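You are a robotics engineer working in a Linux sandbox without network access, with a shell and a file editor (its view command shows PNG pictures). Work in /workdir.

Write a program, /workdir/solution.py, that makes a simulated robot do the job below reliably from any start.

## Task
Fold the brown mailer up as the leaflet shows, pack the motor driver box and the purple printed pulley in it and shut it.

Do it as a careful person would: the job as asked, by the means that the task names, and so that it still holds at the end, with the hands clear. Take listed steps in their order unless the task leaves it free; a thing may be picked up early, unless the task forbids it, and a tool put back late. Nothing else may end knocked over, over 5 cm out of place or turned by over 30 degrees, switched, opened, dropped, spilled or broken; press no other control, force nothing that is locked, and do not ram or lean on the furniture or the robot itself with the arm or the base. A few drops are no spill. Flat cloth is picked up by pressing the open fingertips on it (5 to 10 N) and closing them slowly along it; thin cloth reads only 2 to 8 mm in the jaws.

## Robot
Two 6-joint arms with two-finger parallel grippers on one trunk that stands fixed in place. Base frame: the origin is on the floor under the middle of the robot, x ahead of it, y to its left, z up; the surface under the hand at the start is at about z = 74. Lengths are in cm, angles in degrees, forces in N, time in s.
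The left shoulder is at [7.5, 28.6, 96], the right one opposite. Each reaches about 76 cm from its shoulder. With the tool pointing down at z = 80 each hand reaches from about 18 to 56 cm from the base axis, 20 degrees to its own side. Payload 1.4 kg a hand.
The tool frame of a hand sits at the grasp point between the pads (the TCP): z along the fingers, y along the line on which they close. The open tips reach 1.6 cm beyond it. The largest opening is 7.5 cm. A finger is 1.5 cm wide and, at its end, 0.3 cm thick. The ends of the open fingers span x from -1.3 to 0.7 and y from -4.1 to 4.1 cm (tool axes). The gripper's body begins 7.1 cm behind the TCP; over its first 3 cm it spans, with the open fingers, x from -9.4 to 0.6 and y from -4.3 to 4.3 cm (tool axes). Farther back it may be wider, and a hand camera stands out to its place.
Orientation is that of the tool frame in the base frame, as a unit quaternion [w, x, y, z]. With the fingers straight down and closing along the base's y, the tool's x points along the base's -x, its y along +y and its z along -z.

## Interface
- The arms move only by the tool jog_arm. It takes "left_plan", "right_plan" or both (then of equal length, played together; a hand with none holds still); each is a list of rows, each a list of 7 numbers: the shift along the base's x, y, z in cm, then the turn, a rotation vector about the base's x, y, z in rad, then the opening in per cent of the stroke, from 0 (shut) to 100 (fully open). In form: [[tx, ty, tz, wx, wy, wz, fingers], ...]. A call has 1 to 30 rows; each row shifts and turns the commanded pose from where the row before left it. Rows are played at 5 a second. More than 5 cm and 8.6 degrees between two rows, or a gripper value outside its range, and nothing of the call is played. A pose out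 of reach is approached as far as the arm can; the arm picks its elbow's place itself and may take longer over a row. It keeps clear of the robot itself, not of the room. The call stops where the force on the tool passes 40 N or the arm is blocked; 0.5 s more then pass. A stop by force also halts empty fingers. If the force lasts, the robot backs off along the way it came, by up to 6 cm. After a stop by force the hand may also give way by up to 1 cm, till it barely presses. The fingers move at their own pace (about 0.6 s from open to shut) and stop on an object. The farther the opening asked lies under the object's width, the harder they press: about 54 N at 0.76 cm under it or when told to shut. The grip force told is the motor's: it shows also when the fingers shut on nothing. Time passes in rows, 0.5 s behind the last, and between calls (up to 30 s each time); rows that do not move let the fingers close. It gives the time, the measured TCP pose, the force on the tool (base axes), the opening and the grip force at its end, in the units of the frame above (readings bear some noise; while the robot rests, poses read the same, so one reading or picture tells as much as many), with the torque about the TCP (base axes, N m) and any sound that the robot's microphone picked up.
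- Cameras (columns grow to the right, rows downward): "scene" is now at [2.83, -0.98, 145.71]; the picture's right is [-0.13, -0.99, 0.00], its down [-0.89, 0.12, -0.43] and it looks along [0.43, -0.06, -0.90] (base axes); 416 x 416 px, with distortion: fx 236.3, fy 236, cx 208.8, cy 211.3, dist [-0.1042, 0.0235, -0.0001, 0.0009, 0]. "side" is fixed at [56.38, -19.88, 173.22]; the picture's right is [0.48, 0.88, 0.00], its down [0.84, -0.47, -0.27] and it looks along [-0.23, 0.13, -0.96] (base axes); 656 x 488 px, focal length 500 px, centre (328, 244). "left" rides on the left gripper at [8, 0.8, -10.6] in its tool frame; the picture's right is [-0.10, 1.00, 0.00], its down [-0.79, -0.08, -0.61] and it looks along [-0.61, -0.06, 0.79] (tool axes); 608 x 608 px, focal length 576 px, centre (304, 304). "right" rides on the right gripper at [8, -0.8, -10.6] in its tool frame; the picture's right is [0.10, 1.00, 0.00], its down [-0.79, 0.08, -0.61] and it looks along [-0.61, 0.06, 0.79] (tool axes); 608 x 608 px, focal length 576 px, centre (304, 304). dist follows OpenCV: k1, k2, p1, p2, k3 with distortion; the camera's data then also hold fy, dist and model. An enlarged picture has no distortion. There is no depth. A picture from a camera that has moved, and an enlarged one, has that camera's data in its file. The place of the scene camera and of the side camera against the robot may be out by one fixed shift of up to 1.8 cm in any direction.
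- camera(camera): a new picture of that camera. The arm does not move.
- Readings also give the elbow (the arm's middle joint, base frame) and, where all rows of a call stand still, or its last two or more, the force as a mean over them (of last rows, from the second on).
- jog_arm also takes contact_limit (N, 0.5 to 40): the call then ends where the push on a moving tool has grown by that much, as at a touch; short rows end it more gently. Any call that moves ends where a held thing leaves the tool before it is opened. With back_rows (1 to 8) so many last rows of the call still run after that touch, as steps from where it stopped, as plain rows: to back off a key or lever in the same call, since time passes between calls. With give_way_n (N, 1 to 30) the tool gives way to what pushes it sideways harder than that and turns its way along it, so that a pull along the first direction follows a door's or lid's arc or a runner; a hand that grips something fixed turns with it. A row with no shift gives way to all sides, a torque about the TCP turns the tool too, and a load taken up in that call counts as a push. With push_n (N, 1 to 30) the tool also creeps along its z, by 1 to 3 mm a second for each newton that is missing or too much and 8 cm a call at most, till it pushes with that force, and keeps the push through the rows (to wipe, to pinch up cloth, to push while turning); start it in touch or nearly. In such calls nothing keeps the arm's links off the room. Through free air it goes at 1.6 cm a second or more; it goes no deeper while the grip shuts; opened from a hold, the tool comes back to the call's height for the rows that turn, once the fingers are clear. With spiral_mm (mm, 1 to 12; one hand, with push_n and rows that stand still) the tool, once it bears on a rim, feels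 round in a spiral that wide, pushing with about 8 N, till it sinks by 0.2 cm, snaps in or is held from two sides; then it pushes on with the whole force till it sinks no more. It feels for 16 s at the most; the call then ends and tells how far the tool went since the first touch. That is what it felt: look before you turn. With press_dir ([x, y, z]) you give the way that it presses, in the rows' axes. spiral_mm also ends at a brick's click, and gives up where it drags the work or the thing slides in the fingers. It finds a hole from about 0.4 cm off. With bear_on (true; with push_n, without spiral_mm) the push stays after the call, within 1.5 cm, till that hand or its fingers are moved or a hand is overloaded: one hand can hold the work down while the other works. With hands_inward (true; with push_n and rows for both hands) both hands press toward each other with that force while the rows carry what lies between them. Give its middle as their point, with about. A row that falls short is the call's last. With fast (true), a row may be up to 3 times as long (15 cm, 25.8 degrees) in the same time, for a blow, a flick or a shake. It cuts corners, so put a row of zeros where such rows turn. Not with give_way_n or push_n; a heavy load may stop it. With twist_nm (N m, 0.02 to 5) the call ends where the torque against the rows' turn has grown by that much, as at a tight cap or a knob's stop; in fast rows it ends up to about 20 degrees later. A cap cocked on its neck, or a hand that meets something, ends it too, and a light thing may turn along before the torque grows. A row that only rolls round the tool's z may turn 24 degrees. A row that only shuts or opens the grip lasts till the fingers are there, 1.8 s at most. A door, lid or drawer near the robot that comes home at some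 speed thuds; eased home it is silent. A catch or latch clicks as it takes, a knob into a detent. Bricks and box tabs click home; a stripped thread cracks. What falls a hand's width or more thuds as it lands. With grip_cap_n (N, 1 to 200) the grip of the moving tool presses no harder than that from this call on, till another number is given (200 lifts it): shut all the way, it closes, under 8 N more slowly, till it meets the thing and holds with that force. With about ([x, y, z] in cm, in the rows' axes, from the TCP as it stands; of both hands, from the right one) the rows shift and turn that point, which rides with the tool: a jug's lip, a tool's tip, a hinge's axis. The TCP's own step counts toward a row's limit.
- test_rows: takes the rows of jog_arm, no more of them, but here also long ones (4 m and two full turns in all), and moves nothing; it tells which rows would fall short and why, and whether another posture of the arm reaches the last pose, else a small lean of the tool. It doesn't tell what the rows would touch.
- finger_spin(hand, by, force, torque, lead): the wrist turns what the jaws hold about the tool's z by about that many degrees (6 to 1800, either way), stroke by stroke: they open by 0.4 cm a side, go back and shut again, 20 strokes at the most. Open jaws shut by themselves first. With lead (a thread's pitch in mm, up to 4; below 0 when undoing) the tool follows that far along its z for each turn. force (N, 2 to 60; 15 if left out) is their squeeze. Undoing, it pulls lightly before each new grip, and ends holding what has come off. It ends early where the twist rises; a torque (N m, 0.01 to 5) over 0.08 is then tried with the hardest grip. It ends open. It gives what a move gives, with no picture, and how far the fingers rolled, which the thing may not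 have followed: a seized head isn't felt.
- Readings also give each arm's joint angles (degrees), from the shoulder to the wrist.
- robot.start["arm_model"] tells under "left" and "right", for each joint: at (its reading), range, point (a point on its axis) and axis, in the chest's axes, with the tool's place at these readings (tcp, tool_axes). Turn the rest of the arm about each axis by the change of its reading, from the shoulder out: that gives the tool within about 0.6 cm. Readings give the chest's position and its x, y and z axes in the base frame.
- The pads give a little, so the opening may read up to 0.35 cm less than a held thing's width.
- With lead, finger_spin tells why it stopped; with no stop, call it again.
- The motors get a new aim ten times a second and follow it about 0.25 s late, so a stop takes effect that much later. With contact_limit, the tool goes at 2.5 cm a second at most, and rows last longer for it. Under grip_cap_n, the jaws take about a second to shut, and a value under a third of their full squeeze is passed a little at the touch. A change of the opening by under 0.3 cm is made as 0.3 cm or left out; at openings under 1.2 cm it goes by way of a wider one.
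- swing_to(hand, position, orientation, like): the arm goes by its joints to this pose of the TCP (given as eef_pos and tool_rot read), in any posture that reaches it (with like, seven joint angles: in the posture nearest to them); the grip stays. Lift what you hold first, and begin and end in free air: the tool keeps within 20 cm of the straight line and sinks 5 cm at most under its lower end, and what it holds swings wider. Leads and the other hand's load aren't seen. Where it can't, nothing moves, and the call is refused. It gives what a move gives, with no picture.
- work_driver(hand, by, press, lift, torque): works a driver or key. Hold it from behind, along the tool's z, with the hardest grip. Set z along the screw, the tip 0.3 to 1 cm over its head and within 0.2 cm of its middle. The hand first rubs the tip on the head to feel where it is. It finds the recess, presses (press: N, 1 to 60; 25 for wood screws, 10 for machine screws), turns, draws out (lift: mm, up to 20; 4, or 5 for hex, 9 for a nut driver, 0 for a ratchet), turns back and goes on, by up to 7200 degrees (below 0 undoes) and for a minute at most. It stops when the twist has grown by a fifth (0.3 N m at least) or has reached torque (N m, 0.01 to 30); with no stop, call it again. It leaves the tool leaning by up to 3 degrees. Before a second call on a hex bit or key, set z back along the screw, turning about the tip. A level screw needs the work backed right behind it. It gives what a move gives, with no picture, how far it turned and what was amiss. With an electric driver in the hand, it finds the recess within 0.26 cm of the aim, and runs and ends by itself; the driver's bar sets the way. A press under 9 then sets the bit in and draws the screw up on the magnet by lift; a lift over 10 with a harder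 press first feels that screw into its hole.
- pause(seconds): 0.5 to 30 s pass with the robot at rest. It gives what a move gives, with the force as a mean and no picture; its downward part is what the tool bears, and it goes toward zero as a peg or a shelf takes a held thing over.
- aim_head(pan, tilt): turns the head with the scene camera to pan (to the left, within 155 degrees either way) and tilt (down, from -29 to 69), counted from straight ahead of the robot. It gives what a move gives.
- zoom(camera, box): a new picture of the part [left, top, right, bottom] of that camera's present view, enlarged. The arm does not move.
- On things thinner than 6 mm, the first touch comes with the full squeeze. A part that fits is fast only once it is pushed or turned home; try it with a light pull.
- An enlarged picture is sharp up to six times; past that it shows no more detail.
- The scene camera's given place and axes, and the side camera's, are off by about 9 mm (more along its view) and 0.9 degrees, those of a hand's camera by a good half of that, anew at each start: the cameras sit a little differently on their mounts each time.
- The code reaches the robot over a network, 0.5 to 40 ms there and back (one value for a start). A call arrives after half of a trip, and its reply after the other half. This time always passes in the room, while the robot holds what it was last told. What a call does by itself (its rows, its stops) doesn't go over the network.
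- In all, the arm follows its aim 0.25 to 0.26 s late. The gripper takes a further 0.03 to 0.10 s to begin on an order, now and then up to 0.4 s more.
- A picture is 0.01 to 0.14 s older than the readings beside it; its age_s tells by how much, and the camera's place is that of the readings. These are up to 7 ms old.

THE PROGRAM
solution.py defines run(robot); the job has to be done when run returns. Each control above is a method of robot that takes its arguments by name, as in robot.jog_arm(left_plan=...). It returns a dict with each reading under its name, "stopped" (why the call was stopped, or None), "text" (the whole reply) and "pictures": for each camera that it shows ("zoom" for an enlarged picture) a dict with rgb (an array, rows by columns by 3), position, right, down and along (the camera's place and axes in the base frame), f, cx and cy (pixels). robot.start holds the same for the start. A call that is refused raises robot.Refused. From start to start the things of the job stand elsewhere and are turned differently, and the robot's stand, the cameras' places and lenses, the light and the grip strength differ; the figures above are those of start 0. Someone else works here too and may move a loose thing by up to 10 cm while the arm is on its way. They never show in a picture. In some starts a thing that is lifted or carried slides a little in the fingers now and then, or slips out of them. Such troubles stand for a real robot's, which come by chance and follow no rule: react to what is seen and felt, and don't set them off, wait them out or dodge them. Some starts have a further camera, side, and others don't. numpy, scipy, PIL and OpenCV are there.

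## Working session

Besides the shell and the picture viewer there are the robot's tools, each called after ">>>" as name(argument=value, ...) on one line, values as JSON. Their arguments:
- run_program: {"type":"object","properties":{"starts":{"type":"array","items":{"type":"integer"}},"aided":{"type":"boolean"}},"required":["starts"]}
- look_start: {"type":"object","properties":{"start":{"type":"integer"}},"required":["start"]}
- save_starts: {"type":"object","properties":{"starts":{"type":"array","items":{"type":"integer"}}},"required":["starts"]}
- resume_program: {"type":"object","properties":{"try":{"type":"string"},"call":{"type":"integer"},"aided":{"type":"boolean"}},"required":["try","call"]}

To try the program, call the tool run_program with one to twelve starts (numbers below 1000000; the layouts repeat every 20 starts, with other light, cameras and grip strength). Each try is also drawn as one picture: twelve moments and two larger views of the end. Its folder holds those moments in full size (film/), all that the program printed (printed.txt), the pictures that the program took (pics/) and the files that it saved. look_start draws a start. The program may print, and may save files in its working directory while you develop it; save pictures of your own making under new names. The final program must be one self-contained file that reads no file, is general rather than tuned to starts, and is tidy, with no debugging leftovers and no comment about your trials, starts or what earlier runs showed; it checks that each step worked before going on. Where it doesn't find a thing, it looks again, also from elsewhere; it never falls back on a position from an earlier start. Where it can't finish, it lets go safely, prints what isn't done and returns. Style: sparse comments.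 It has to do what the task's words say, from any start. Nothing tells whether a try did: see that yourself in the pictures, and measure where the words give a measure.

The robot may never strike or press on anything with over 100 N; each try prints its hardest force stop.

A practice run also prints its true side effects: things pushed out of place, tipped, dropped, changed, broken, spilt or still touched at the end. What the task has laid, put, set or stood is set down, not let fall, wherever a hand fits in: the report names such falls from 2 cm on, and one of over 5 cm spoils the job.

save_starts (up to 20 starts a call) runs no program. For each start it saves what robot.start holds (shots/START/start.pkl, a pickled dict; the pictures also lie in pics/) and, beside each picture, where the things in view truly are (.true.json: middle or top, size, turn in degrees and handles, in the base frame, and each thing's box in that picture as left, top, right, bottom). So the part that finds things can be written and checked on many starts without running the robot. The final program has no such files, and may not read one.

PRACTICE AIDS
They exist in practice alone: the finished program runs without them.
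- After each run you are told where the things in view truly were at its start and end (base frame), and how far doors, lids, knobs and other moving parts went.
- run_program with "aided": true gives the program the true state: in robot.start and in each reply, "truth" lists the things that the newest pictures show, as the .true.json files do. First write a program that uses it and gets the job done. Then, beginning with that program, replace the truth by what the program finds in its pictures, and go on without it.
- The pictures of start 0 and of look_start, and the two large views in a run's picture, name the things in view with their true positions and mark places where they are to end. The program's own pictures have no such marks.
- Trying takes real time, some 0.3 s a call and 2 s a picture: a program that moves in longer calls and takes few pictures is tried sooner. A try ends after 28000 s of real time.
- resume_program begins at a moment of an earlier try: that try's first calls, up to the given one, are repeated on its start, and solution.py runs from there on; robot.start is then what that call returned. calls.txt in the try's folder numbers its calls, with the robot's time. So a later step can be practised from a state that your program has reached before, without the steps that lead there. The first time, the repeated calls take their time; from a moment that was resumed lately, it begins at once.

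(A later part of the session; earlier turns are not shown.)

```bash
cd /workdir; wc -l src/*.py dev/*.py; cat src/core.py
```

```text
   115 src/card.py
   251 src/core.py
   131 src/eyes.py
   168 src/fold.py
    95 src/job.py
   127 src/lid.py
    60 src/pack.py
   123 src/sides.py
   112 src/view.py
   141 dev/base.py
    22 dev/bench.py
    25 dev/cal1.py
    32 dev/cal2.py
    41 dev/cal3.py
    13 dev/draw.py
    49 dev/dry.py
    11 dev/dry_fold.py
    24 dev/dry_lid.py
    31 dev/exp.py
    56 dev/exp_a.py
    46 dev/exp_b.py
   151 dev/exp_c.py
    23 dev/exp_cal.py
    98 dev/exp_old.py
    30 dev/fric.py
    79 dev/geo.py
    18 dev/guard_exp.py
    21 dev/guardfit.py
    29 dev/guardfit2.py
    98 dev/harness.py
    42 dev/ortho.py
    13 dev/sheet.py
    12 dev/show.py
    14 dev/sum.py
    27 dev/tips.py
    41 dev/tools.py
  2369 total
import copy
import re
from collections import namedtuple

import cv2
import numpy as np
from scipy.optimize import least_squares
from scipy.spatial.transform import Rotation

LEFT, RIGHT = 1, -1
NAME = {LEFT: "left", RIGHT: "right"}
X, Y, Z = np.eye(3)
MIRROR = np.diag([1.0, -1.0, 1.0])
OPEN = 7.5
TABLE = 74.0
STIFFNESS = np.array([80.0, 75, 80, 15, 11, 11])

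Pose = namedtuple("Pose", "p R gap")


class Failed(Exception):
    pass


def vec(*a):
    return np.array(a, float)


def rot(axis, degrees):
    return cv2.Rodrigues(axis * np.radians(degrees))[0]


def turn_between(a, b):
    return Rotation.from_matrix(b @ a.T).as_rotvec()


def cos(degrees):
    return np.cos(np.radians(degrees))


def sin(degrees):
    return np.sin(np.radians(degrees))


def tool(heading=0, tilt=0, pitch=0):
    """Fingers down, their slanted side toward `heading`; the wrist leans to the +y finger (tilt) and to the camera (pitch)."""
    return rot(Z, heading) @ rot(X, -tilt) @ rot(Y, -pitch) @ np.diag([-1.0, 1.0, -1.0])


def blend(a, b, t):
    R = Rotation.from_rotvec(turn_between(a.R, b.R) * t).as_matrix() @ a.R
    return Pose(a.p + (b.p - a.p) * t, R, a.gap + (b.gap - a.gap) * t)


def shifted(pose, by):
    return pose._replace(p=pose.p + by)


def carried(pose, frame):
    return Pose(frame.p + frame.R @ pose.p, frame.R @ pose.R, pose.gap)


def relative(pose, frame):
    return Pose(frame.R.T @ (pose.p - frame.p), frame.R.T @ pose.R, pose.gap)


def mirrored(pose):
    return Pose(MIRROR @ pose.p, MIRROR @ pose.R @ MIRROR, pose.gap)


def joints(side, pose):
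    """The joint angles that reach a pose (as the right arm's), and how far it lies beyond the arm's length."""
    p, R, _ = mirrored(pose) if side == LEFT else pose
    w = p - R @ vec(4.42, 0, 16.63) - vec(6, -30, 96)
    q1 = np.degrees(np.arctan2(w[1], w[0]))
    R1 = rot(Z, q1)
    z = R1.T @ R[:, 2]
    b = np.degrees(np.arctan2(z[0], z[2])) % 360
    q5 = 90 - np.degrees(np.arcsin(z[1]))
    w = R1.T @ w - vec(2 + 7.4 * sin(b), 0, 7.4 * cos(b))
    upper, fore = 26.4, np.hypot(24.5, 6)
    c = (w @ w - upper ** 2 - fore ** 2) / (2 * upper * fore)
    e = np.arccos(np.clip(c, -1, 1))
    q2 = np.degrees(np.arctan2(w[0], w[2]) - np.arctan2(fore * np.sin(e), upper + fore * np.cos(e)))
    q3 = np.degrees(e + np.arctan2(6, 24.5))
    M = (R1 @ rot(Y, b) @ rot(X, q5 - 90)).T @ R
    return vec(q1, q2, q3, b - q2 - q3, q5, np.degrees(np.arctan2(M[1, 0], M[0, 0]))), max(abs(c) - 1, 0)


def joint_room(side, pose):
    """Degrees left to the nearest joint limit at this pose; negative where it is out of reach."""
    q, beyond = joints(side, pose)
    return min((q - vec(-148, -88, 14, -88, 2, -118)).min(), (vec(173, 118, 175, 88, 178, 118) - q).min()) - 100 * beyond


def stand_room(side, pose):
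    """Centimetres left between the hand and the robot's stand."""
    balls = np.array([(9, 0.8 * side, -11.4, 3.2), (0, pose.gap / 2, 1.6, 2.5), (0, -pose.gap / 2, 1.6, 2.5), (-4.4, 0, -16.6, 4)]
                     + [(x, y, z, 5.7) for x in (-6.5, -2.1) for y in (-2.8, 2.8) for z in (-7.1, -10)])
    off = (balls[:, :3] @ pose.R.T + pose.p)[:, ::2] - (14.9, 84.8)
    return (np.linalg.norm(np.maximum(off, 0), axis=1) + np.minimum(off.max(1), 0) - balls[:, 3]).min()


def chain(q):
    """The right arm at these angles: the tool's pose, and each joint's place and axis."""
    R, p, places, axes = np.eye(3), vec(6, -30, 96), [], []
    for angle, axis, link in zip(q - vec(0, 0, 0, 0, 90, 0), (Z, Y, Y, Y, X, Z),
                                 ((2, 0, 0), (0, 0, 26.4), (-6, 0, 24.5), (0, 0, 7.4), (0, 0, 0), (4.42, 0, 16.63))):
        places.append(p)
        axes.append(R @ axis)
        R = R @ rot(axis, angle)
        p = p + R @ vec(*link)
    return Pose(p, R, 0.0), np.array(places), np.array(axes)


def weight_torques(q):
    hand, at, axes = chain(q)
    masses = vec(0, 1.3, 1.0, 0.45, 0.4, 0.7)
    centres = np.array([at[0], *(at[1:4] + at[2:5]) / 2, at[4] + hand.R @ vec(0, 0, 4), at[4] + hand.R @ vec(3, 0, 9)])
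    return vec(*(np.cross(centres[j:] - at[j], -0.0981 * masses[j:, None] * Z).sum(0) @ axes[j] for j in range(6)))


def pushing(side, pose, force):
    """The aim at which the soft joints make the fingertips, standing at `pose`, push with this force."""
    hand, at, axes = chain(q := joints(side, pose)[0])
    force = MIRROR @ force if side == LEFT else force
    torques = np.einsum("ij,ij->i", np.cross(hand.p + 1.6 * hand.R[:, 2] - at, force), axes) / 100
    bent = chain(q + np.degrees(torques / STIFFNESS))[0]
    if side == LEFT:
        hand, bent = mirrored(hand), mirrored(bent)
    return Pose(pose.p + bent.p - hand.p, bent.R @ hand.R.T @ pose.R, pose.gap)


class ArmError:
    """How a hand's true pose differs from its reading: the joints' offsets, their sag, and the world frame's own error."""

    def __init__(self, side, offsets=np.zeros(6), sag=np.zeros(6), frame=np.zeros(4)):
        self.side, self.offsets, self.sag, self.frame = side, offsets, sag, frame

    def true(self, reading, q=None, torques=None):
        q = joints(self.side, reading)[0] if q is None else q
        torques = weight_torques(q) if torques is None else torques
        plain, bent = chain(q)[0], chain(q + self.offsets + self.sag * torques)[0]
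        if self.side == LEFT:
            plain, bent = mirrored(plain), mirrored(bent)
        G = rot(Z, self.frame[3])
        p = G @ (reading.p + bent.p - plain.p - 35 * X) + 35 * X + self.frame[:3]
        return Pose(p, G @ bent.R @ plain.R.T @ reading.R, reading.gap)

    def reading(self, pose):
        guess = pose
        for _ in range(3):
            got = self.true(guess)
            guess = Pose(guess.p + pose.p - got.p, pose.R @ got.R.T @ guess.R, pose.gap)
        return guess


class Place:
    """A frame on the table: u ahead, v to the left. Poses are written for the left hand and mirrored for the right."""

    def __init__(self, x, y, yaw):
        self.origin, self.yaw, self.R = vec(x, y, TABLE), yaw, rot(Z, yaw)

    def point(self, u, v, z=0.0):
        return self.origin + self.R @ vec(u, v, z)

    def local(self, p):
        return self.R.T @ (p - self.origin)

    def pose(self, side, at, R, gap=0.0, ref=(0, 0, 1.6), force=None):
        """The pose that puts the tool's point `ref` at `at`, pushing with `force`."""
        pose = Pose(vec(*at) - R @ vec(*ref), R, gap)
        p, R, _ = mirrored(pose) if side == RIGHT else pose
        pose = Pose(self.origin + self.R @ p, self.R @ R, gap)
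        return pose if force is None else pushing(side, pose, self.R @ (vec(*force) * vec(1, side, 1)))


class Arms:
    """Moves the hands in true poses; `sent` is the same aim as the motors count it."""

    def __init__(self, robot):
        self.robot, self.now = robot, robot.start
        self.sent = {side: self.reading(side) for side in NAME}
        self.set_errors({side: ArmError(side) for side in NAME})

    def set_errors(self, errors):
        self.error = errors
        self.aim = {side: errors[side].true(self.sent[side]) for side in NAME}

    def reading(self, side):
        w, x, y, z = self.now[NAME[side] + "_tool_rot"]
        R = Rotation.from_quat([x, y, z, w]).as_matrix()
        return Pose(vec(*self.now[NAME[side] + "_eef_pos"]), R, self.now[NAME[side] + "_width"])

    def read(self, side):
        return self.error[side].true(self.reading(side))

    def lag(self, side):
        return self.read(side).p - self.aim[side].p

    def move(self, goals, step=4.0, turn=7.5, rest=0, through=3, **options):
        """Takes each hand through its poses, also `through` so many snaps out of its grip; False if it stopped or fell short."""
        goals = {side: [g] if isinstance(g, Pose) else list(g) for side, g in goals.items()}
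        paths = {side: [self.aim[side]] for side in goals}
        for k in range(max(map(len, goals.values()))):
            legs = {side: (paths[side][-1], g[min(k, len(g) - 1)]) for side, g in goals.items()}
            need = max(max(np.linalg.norm(b.p - a.p) / step, np.degrees(np.linalg.norm(turn_between(a.R, b.R))) / turn)
                       for a, b in legs.values())
            n = max(1, int(np.ceil(need - 1e-6)))
            for side, (a, b) in legs.items():
                paths[side] += [blend(a, b, i / n) for i in range(1, n + 1)]
        paths = {side: path[1:] + [path[-1]] * rest for side, path in paths.items()}
        for i in range(0, len(next(iter(paths.values()))), 30):
            before = dict(self.aim)
            if not self.play({side: path[i:i + 30] for side, path in paths.items()}, options):
                snapped = re.search(r"row (\d+).*held thing left", self.now["stopped"] or "")
                if not snapped or not through:
                    return False
                remaining = {**before, **{side: path[i + int(snapped[1]) - 1:] for side, path in paths.items()}}
                return self.move(remaining, through=through - 1, **options)
        return True

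    def play(self, paths, options):
        sent = {side: [self.sent[side]] + [self.error[side].reading(p) for p in path] for side, path in paths.items()}
        plans = {NAME[side] + "_plan": [[*map(float, b.p - a.p), *map(float, turn_between(a.R, b.R)),
                                         float(np.clip(100 * b.gap / OPEN, 0, 100))] for a, b in zip(path, path[1:])]
                 for side, path in sent.items()}
        self.now = self.robot.jog_arm(**plans, **options)
        done = not self.now["stopped"] and "out of reach" not in self.now["text"]
        for side, path in paths.items():
            self.aim[side], self.sent[side] = path[-1], sent[side][-1]
        if not done:
            self.start_afresh(*(NAME if self.now["stopped"] else paths))
        return done

    def start_afresh(self, *sides):
        """After a stop the motors aim at where the hands are."""
        for side in sides:
            self.sent[side] = self.reading(side)._replace(gap=self.sent[side].gap)
            self.aim[side] = self.error[side].true(self.sent[side])

    def grip(self, side, gap, rest=2, **options):
        return self.move({side: self.aim[side]._replace(gap=gap)}, rest=rest, **options)

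    def travel(self, goals, height=12.0):
        """Up, across and down to each pose."""
        paths = {}
        for side, goal in goals.items():
            z, here = max(TABLE + height, goal.p[2]), self.aim[side]
            paths[side] = [here._replace(p=vec(*here.p[:2], max(here.p[2], z))), goal._replace(p=vec(*goal.p[:2], z)), goal]
        return self.move(paths, step=4.4)
```

```bash
cd /workdir; cat src/card.py src/job.py src/fold.py
```

```text
from core import *

THICK = 0.28
WALL_U, SIDE_V, EAR_V, WING_V = 5.39, 9.33, 9.0, 8.2
HEIGHT, LID_U, TUCK_U, TOP_V, INNER_V, EDGE_V = 5.88, 11.28, 21.73, 15.21, 15.87, 21.38


def blank_panels():
    """name: (parent, a point of its crease, the way it extends from there, outline), all in the flat blank."""
    def both(half):
        return half + [(u, -v) for u, v in half[::-1]]

    def across(half):
        return half + [(-u, v) for u, v in half[::-1]]

    notch = [(-11.23 + 1.12 * cos(a), 1.12 * sin(a)) for a in (15, 45, 70, 90)]
    corner = [(24.9 + 2.2 * sin(a), 5.5 + 2.2 * cos(a)) for a in (0, 30, 60, 90)]
    ear = [(5.71, 9.0), (5.71, 13.4), (6.1, 13.82), (9.47, 13.82), (10.87, 11.38), (11.05, 9.0)]
    wing = [(11.58, 8.2), (11.72, 8.97), (12.05, 9.7), (12.68, 10.62), (13.6, 11.5), (16.0, 13.1), (19.35, 13.1), (21.1, 8.2)]
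    panels = {"base": (None, (WALL_U, 0), (-1, 0), both([(-WALL_U, SIDE_V), (WALL_U, SIDE_V)])),
              "front": ("base", (-WALL_U, 0), (-1, 0), both(notch + [(-11.23, EAR_V), (-WALL_U, EAR_V)])),
              "back": ("base", (WALL_U, 0), (1, 0), both([(WALL_U, EAR_V), (LID_U, EAR_V)])),
              "lid": ("back", (LID_U, 0), (1, 0), both([(LID_U, WING_V), (TUCK_U, WING_V)])),
              "tuck": ("lid", (TUCK_U, 0), (1, 0), both([(TUCK_U, 7.7)] + corner))}
    for s in NAME:
        for name, parent, v, outline in (
                ("front ear", "front", EAR_V, [(-u, v) for u, v in ear]), ("back ear", "back", EAR_V, ear),
                ("wing", "lid", WING_V, wing),
                ("outer", "base", SIDE_V, across([(WALL_U, SIDE_V), (5.53, 9.83), (5.53, TOP_V)])),
                ("top", ("outer", s), TOP_V, across([(5.09, TOP_V), (5.07, INNER_V)])),
                ("inner", ("top", s), INNER_V, across([(5.07, INNER_V), (4.76, EDGE_V), (3.95, EDGE_V), (3.7, 21.62),
                                                       (1.95, 21.62), (1.7, EDGE_V)]))):
            panels[name, s] = (parent, (0, s * v), (0, s), [(u, s * v) for u, v in outline])
    return panels


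PANELS = blank_panels()
SLOTS = [[(a * u, s * v) for u, v in ((1.67, 8.34), (3.97, 8.34), (3.97, 8.85), (1.67, 8.85))] for a in (1, -1) for s in NAME]


def inside(outline, uv):
    a = np.array(outline)
    b = np.roll(a, -1, 0)
    u, v = uv[:, :1], uv[:, 1:2]
    crossing = a[:, 0] + (v - a[:, 1]) * (b[:, 0] - a[:, 0]) / (b[:, 1] - a[:, 1] + 1e-12)
    return (((a[:, 1] > v) != (b[:, 1] > v)) & (u < crossing)).sum(1) % 2 == 1


def rim_points():
    """Points along the panels' rims: panel, place, outward normal, and the panel beyond (-1 at a cut edge)."""
    rows = []
    loops = [(i, p[3]) for i, p in enumerate(PANELS.values())] + [(0, slot) for slot in SLOTS]
    for k, (i, loop) in enumerate(loops):
        for a, b in zip(np.array(loop), np.roll(loop, -1, 0)):
            length = np.linalg.norm(b - a)
            normal = vec(b[1] - a[1], a[0] - b[0]) / length
            if inside(loop, ((a + b) / 2 + 0.02 * normal)[None])[0] != (k >= len(PANELS)):
                normal = -normal
            n = int(np.ceil(length / 0.6))
            rows += [[i, *(a + (b - a) * (j + 0.5) / n), *normal] for j in range(n)]
    rows = np.array(rows)
    beyond = np.full(len(rows), -1)
    probe = rows[:, 1:3] + 0.03 * rows[:, 3:5]
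    for i, panel in enumerate(PANELS.values()):
        beyond[inside(panel[3], probe) & (rows[:, 0] != i)] = i
    return rows[:, 0].astype(int), rows[:, 1:3], rows[:, 3:5], beyond


RIM_PANEL, RIM_AT, RIM_OUT, RIM_BEYOND = rim_points()


class Card:
    """The mailer as it stands: its place on the table and the angle of each crease."""

    def __init__(self, x, y, yaw, angles=None):
        self.place, self.angles = Place(x, y, yaw), {name: (angles or {}).get(name, 0.0) for name in PANELS}
        raised = THICK / 2 + 2 * WALL_U * max(0, -sin(self.angles["base"]))
        frames = {None: (self.place.R, self.place.origin + raised * Z)}
        for name, (parent, at, out, _) in PANELS.items():
            R, t = frames[parent]
            turn = rot(vec(out[1], -out[0], 0), self.angles[name])
            frames[name] = (R @ turn, t + R @ (vec(*at, 0) - turn @ vec(*at, 0)))
        self.R, self.t = (np.array([frames[name][k] for name in PANELS]) for k in (0, 1))

    def changed(self, by=(0, 0, 0), angles=None):
        x, y = self.place.origin[:2]
        return Card(x + by[0], y + by[1], self.place.yaw + by[2], {**self.angles, **(angles or {})})

    def bent(self, *pairs):
        return self.changed(angles=dict(pairs))

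    def frame(self, panel):
        i = list(PANELS).index(panel)
        return Pose(self.t[i], self.R[i], 0.0)

    def pose(self, panel, side, at, R, gap=0.0, ref=(0, 0, 1.6)):
        """A hand's pose on a panel, written as for the left hand on the flat blank."""
        pose = Pose(vec(*at) - R @ vec(*ref), R, gap)
        return carried(mirrored(pose) if side == RIGHT else pose, self.frame(panel))

    def points(self, panel, uvz):
        return np.einsum("nij,nj->ni", self.R[panel], uvz) + self.t[panel]

    def outlines(self):
        return [np.array(panel[3]) @ R[:, :2].T + t for panel, R, t in zip(PANELS.values(), self.R, self.t)]

    def hits(self, eye, points):
        """For each ray from the eye through a point, and each panel: how far along the ray it is met (inf if not)."""
        out = np.full((len(points), len(PANELS)), np.inf)
        for i, panel in enumerate(PANELS.values()):
            o, d = (eye - self.t[i]) @ self.R[i], (points - eye) @ self.R[i]
            along = -o[2] / (d[:, 2] + 1e-12)
            met = inside(panel[3], o[:2] + d[:, :2] * along[:, None]) & (along > 0)
            out[met, i] = along[met]
        return out
from eyes import *

FLOOR = Place(0, 0, 0)
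TIP = (0, 0, 1.6)
SURVEY = [((-2, 14, 16), (0, 0, -15)), ((-2, 14, 8), (0, 15, -10)), ((-2, 16, 5), (0, 45, 0)), ((0, 12, 12), (-45, 0, 0)),
          ((0, 8, 10), (-90, 0, 10)), ((0, 8, 6), (-90, 0, 30)), ((-5, 4, 8), (-90, -20, 0)), ((0, 0, 14), (-120, 0, -10)),
          ((0, -4, 12), (-90, 0, 10)), ((6, 10, 12), (-30, 20, 10)), ((10, 10, 6), (0, 20, 20)), ((3, 16, 11), (-50, 30, -5))]


class Job:
    def __init__(self, robot):
        self.robot = robot
        self.arms = Arms(robot)
        self.eyes = Eyes(robot, self.arms)
        self.card = None

    def at(self, side, at, angles, gap=0.0, ref=TIP, force=None):
        return self.card.place.pose(side, at, tool(*angles), gap, ref, force)

    def tip(self, side, ref=TIP):
        """Where a point of the hand is, in the mailer's frame and as for the left hand."""
        pose, mirror = self.arms.read(side), vec(1, side, 1)
        return self.card.place.local(pose.p + pose.R @ (vec(*ref) * mirror)) * mirror

    def both(self, goals, step=1.5, turn=6.0, **options):
        if not self.arms.move(goals, step, turn, **options):
            raise Failed("an arm was stopped: " + (self.arms.now["stopped"] or "out of reach"))

    def go(self, side, *poses, **options):
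        self.both({side: poses}, **options)

    def travel(self, side, pose, height=12.0):
        if not self.arms.travel({side: pose}, height):
            raise Failed("an arm was stopped on its way")

    def park(self, *sides):
        self.arms.travel({side: FLOOR.pose(side, (27, 40, 18), tool(), OPEN) for side in sides or NAME}, 18)

    def find_blank(self):
        for pan, tilt in ((0, 62), (20, 55), (-20, 55)):
            self.eyes.turn_head(pan, tilt)
            card, match = locate(self.eyes.scene(vec(42, pan / 2, TABLE), 48), Card(38, 0, 0), 35, range(-180, 180, 3))
            view = self.eyes.scene(card.place.point(7, 0), 27)
            x, _ = fit(lambda x: [(view, card.changed(x))], np.zeros(3), (1, 1, 3), (2.0, 1.2, 0.8))
            card = card.changed(x)
            views = [self.eyes.scene(card.place.point(*uv), 15) for uv in ((0, 11), (0, -11), (16, 0))]
            error, quality = fit(lambda x: [(v.moved(x[:3], x[3:]), card) for v in views], np.zeros(6),
                                 [1.5] * 3 + [0.02] * 3, (1.0, 0.6, 0.4, 0.25, 0.2))
            note("blank", card.place.origin, card.place.yaw, match, quality, error[:3], np.degrees(error[3:]))
            if match > 0.5 and quality > 0.6:
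                self.eyes.head_error, self.card = error, card
                return
        raise Failed("the flat mailer was not found")

    def sight_hand(self, side):
        """Looks at the blank with one hand's camera from many postures."""
        shots = []
        self.eyes.mounts.pop(side, None)
        for at, angles in SURVEY:
            pose = self.card.place.pose(side, at, tool(*angles), OPEN)
            if joint_room(side, pose) > 3:
                (self.arms.move if shots else self.arms.travel)({side: pose})
                shots.append((self.arms.reading(side), self.eyes.hand(side)))
        self.park(side)
        reading, view = shots[0]
        mount = self.eyes.mounts[side] = camera_mount(side, view, reading, np.max([v.light for _, v in shots], 0))
        fitted = [(reading, *aligned(view, self.card)) for reading, view in shots]
        note("mount", mount[0], vec(*[q for *_, q in fitted]))
        return [Sighting(side, reading, view, self.card, mount) for reading, view, quality in fitted if quality > 0.5]

    def calibrate(self):
        self.park()
        for _ in range(3):
            self.find_blank()
            sightings = self.sight_hand(LEFT) + self.sight_hand(RIGHT)
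            arms, misses = fit_arms(sightings)
            note("misses", misses, arms[LEFT][0].frame, "sag", arms[LEFT][0].sag, arms[RIGHT][0].sag)
            if all(sum(s.side == side and miss < 0.5 for s, miss in zip(sightings, misses)) >= 5 for side in NAME):
                return self.adopt(arms)
        raise Failed("the hands' cameras don't agree with the arms")

    def adopt(self, arms):
        """Takes over the arms' errors, and moves the head's picture of the world onto the arms' frame."""
        frame, eyes = arms[LEFT][0].frame, self.eyes
        back, head = rot(Z, -frame[3]), vec(*eyes.head["position"])

        def moved(p):
            return back @ (p - 35 * X - vec(*frame[:2], 0)) + 35 * X

        self.card = Card(*moved(self.card.place.origin)[:2], self.card.place.yaw - frame[3])
        eyes.head_error = np.r_[moved(head + eyes.head_error[:3]) - head,
                                turn_between(np.eye(3), back @ cv2.Rodrigues(eyes.head_error[3:])[0])]
        self.arms.set_errors({side: ArmError(side, e.offsets, e.sag, frame * vec(0, 0, 1, 0)) for side, (e, _) in arms.items()})
        for side, (_, turn) in arms.items():
            eyes.mounts[side] = (eyes.mounts[side][0], eyes.mounts[side][1] @ cv2.Rodrigues(turn)[0].T)
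from job import *

WORK_X = 33.5


class Folding(Job):
    def pressing(self, side, u, v, z=0.0, force=(0, 0, 0), gap=OPEN, place=None):
        return (place or self.card.place).pose(side, (u, v, THICK + z), tool(-90, 0, 35), gap, (0.6, 0, 1.6), force)

    def hold(self, side, u, v, force=16, gap=OPEN):
        """Presses the blank on the table with the open fingertips."""
        self.travel(side, self.pressing(side, u, v, 2, gap=gap), 8)
        self.go(side, self.pressing(side, u, v, gap=gap), self.pressing(side, u, v, 0, (0, 0, -force), gap), step=1.0)

    def release(self, *sides):
        here = {side: self.arms.read(side)._replace(gap=self.arms.aim[side].gap) for side in sides}
        self.both({side: [pose, shifted(pose, 4 * Z)] for side, pose in here.items()})

    def square_up(self):
        """Drags the blank under both hands till it lies straight and within reach."""
        for _ in range(4):
            self.look()
            place = self.card.place
            goal = Place(np.clip(place.origin[0], 24.6, 30), self.lane, 0)
            way = goal.origin - place.origin
            if abs(place.yaw) < 7 and abs(way[0]) < 1.3 and abs(way[1]) < 4:
                return
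            for side in NAME:
                self.hold(side, 6, 11, 10, 3.5)
            paths = {side: [] for side in NAME}
            for side in NAME:
                pull = goal.point(6, 11 * side) - place.point(6, 11 * side)
                pull = 4 * pull / max(np.linalg.norm(pull), 2) * vec(1, side, 1)
                for k in (0.33, 0.67, 1):
                    on_way = Place(*(place.origin + k * way)[:2], (1 - k) * place.yaw)
                    paths[side].append(self.pressing(side, 6, 11, 0, pull - 10 * Z, 3.5, on_way))
            self.both(paths, step=1.2, turn=3)
            self.card = self.card.changed((*way[:2], -place.yaw))
            self.release(*NAME)
            self.park()
        raise Failed("the blank could not be laid straight")

    def pry_wing(self, held):
        """Lifts the wing's edge off the table by the friction of one fingertip; False if that slipped."""
        side, ref = self.lead, (0, 2.25, 1.6)

        def poses(out, z, push=0.0, down=0):
            against = self.card.place.R @ vec(0, 0.45 * push * side, -24)
            return {side: self.at(side, (17.7, 13.1 + out, z), (0, 15, 0), 4.5, ref, (0, -push, -down)), -side: pushing(-side, held, against)}

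        self.travel(side, poses(1.5, 2)[side], 6)
        self.both(poses(1.3, 0, 0, 3), step=0.6)
        self.both(poses(0, 0, 19, 3), step=0.6)
        start, z, height = self.tip(side, ref), 1.0, 0.0
        for _ in range(7):
            self.both(poses(0, z, np.interp(height, (1.3, 2.3), (19, 12))), step=0.4)
            _, inward, height = (self.tip(side, ref) - start) * (1, -1, 1)
            if height > 2.6 or inward > 2:
                break
            z += np.clip(0.6 * (2.8 - height), 0.3, 0.6)
        self.both(poses(1.3, height), step=1.2)
        return inward < 2

    def on_wing(self, back, lid, base=0.0, wing=38.0, gap=0.0, steep=0.0, out=0.0, card=None):
        """The grip on the right wing when the base, the back wall and the lid slope so against the table."""
        card = (card or self.card).bent(("base", base), ("back", back + base), ("lid", lid - back), (("wing", self.lead), wing))
        return card.pose(("wing", self.lead), self.lead, (17.8, 10.8, 0), tool(0, 90, -steep), gap, (0, 0, out))

    def pinch_wing(self):
        def pose(v, z, gap, force=None):
            return self.at(self.lead, (17.8, v, z), (0, 42, 0), gap, (0, gap / 2 + 0.3, 1.6), force)

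        self.travel(self.lead, pose(14.7, 2, 5), 4)
        self.go(self.lead, pose(14.4, 0.1, 5, (0, 0, -2)), pose(11.5, 0.1, 5, (0, -1, -1)), pose(9.6, 0.3, 4), step=0.8)
        self.go(self.lead, pose(9.4, 0.5, 2), pose(9.2, 0.6, 1), step=1.0, rest=2)
        self.go(self.lead, self.on_wing(0, 0, wing=48), rest=4)

    def take_wing(self):
        side = self.lead = LEFT if self.lane > 0 else RIGHT
        for _ in range(4):
            held = self.pressing(-side, 16.5, 5)
            self.hold(-side, 16.5, 5, 24)
            self.look()
            self.pry_wing(held) or self.pry_wing(held)
            self.release(-side)
            self.hold(-side, 2.8, 2, gap=2.5)
            self.look()
            self.pinch_wing()
            if self.arms.read(side).gap > 0.1:
                return
            self.arms.grip(side, 4)
            self.go(side, self.at(side, (17.8, 17, 6), (0, 25, 0), 4), step=2.5)
            self.release(-side)
            self.look()
        raise Failed("the lid's wing could not be lifted")

    def slide_to_work(self):
        side = self.lead
        self.go(side, *(self.on_wing(t, t, wing=e) for t, e in ((15, 45), (30, 42), (48, 40))), self.on_wing(78, 78, steep=22))
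        self.go(side, self.on_wing(45, 45, steep=10), step=2.5)
        self.release(-side)
        self.go(-side, self.pressing(-side, 3, 20, 8), step=4)
        start, goal = self.card, Card(WORK_X, self.lane, 0)
        way = np.r_[(goal.place.origin - start.place.origin)[:2], -start.place.yaw]
        self.go(side, *(self.on_wing(45, 45, steep=10, card=start.changed(way * k)) for k in (0.5, 1)), turn=4)
        self.card = goal
        self.go(side, self.on_wing(33, 33, wing=28, steep=10))
        self.go(side, self.on_wing(33, 33, wing=28, steep=10, gap=4), rest=2)
        self.go(side, self.on_wing(33, 33, wing=28, steep=10, gap=4, out=6), step=2.5)
        self.look()

    def crease_back(self):
        side = self.lead

        def pose(angle, radius, v, behind, angles, force=0.0):
            at = (WALL_U + radius * cos(angle) + behind * sin(angle), v, THICK / 2 + radius * sin(angle) - behind * cos(angle))
            return self.at(side, at, angles, force=(0, 0, -force))

        self.hold(-side, 0, 19)
        self.look()
        rest = self.card.angles["back"]
        self.go(side, pose(rest, 18, 17, 3.5, (0, 50, 20)), step=4)
        self.go(side, pose(rest, 18, 5.2, 3.5, (0, 50, 20)), pose(50, 18.3, 5.2, 2.5, (0, 50, 15)), pose(70, 18.5, 5.2, 1.5, (0, 48, 10)),
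                pose(90, 18, 5.2, 0.7, (0, 45, 0)), step=2.5)
        self.go(side, pose(105, 16, 5, 0.5, (0, 40, 0)), pose(122, 13, 5, 0.3, (0, 38, 0)), step=2)
        self.go(side, pose(130, 11, 5, 0.2, (-45, 20, 15)), pose(134, 8, 4, 0.2, (-90, 0, 20)), pose(137, 5.4, 3, 0.2, (-90, 0, 20)), turn=7.5)
        for angle, force in ((145, 8), (151, 13), (155, 16), (157, 19), (158, 22), (159, 26), (160, 30)):
            self.go(side, pose(angle, 5.4, 3, 0.14, (-90, 0, 20), force), step=1.0, rest=1)
            u, _, z = self.tip(side)
            note("   est", np.degrees(np.arctan2(z - 0.2, u - WALL_U)))
            if np.degrees(np.arctan2(z - 0.2, u - WALL_U)) > 159:
                break
        self.go(side, pose(150, 5.4, 3, 0.14, (-90, 0, 20)), pose(135, 7, 4, 0.5, (-90, 0, 20)), pose(128, 11, 5, 0.5, (-45, 20, 15)),
                pose(115, 15, 5, 1, (0, 40, 0)), pose(95, 17, 5, 2, (0, 42, 0)), pose(80, 18, 5, 3, (0, 45, 0)), pose(80, 18, 17, 3, (0, 45, 0)),
                step=2.5, turn=7.5)
        self.release(-side)
        self.park(-side)
        self.look()

    def on_front(self, side, front, base=0.0, gap=0.0, out=0.0, aside=0.0, force=0.0):
        card = self.card.bent(("base", base), ("front", front))
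        return pushing(side, card.pose("front", side, (-6.7, 5.6, -aside), rot(Y, -90) @ tool(-90, 0, 28), gap, (0, 0, 1.6 + out)), -force * Z)

    def raise_front(self):
        side, other, angles = self.lead, -self.lead, self.card.angles
        back, lid, wing = angles["back"], angles["back"] + angles["lid"], angles["wing", side]

        def grip(back, base=0.0, wing=30.0, **options):
            return self.on_wing(back, back - 3, base, wing, steep=45, **options)

        self.go(side, self.on_wing(back, lid, 0, wing, 6, 45, 7), step=4)
        self.go(side, self.on_wing(back, lid, 0, wing, 6, 45), step=2)
        self.go(side, self.on_wing(back, lid, 0, wing, 0, 45), rest=4)
        self.go(side, grip(66, 15, 35), grip(50, 32, 40), step=2)
        self.look()
        self.travel(other, self.on_front(other, 33, 32, OPEN, 7, 1.2), 18)
        self.go(other, self.on_front(other, 33, 32, OPEN, 0, 1.2), step=2)
        self.go(other, self.on_front(other, 33, 32, 3, 0, 0.5), self.on_front(other, 33, 32), rest=4)
        steps = ((18, 60, 66), (0, 92, 87))
        self.both({other: [self.on_front(other, front, base) for base, front, _ in steps],
                   side: [grip(back, base) for base, _, back in steps]}, turn=5)
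        self.go(other, self.on_front(other, 89, force=6))
        self.look()
        self.go(side, grip(89, wing=0), grip(92, wing=-20))
        self.go(side, grip(87, wing=0))
        self.go(side, grip(87, wing=0, gap=4), rest=2)
        self.go(side, grip(87, wing=0, gap=4, out=7), step=3)
        self.look()
```

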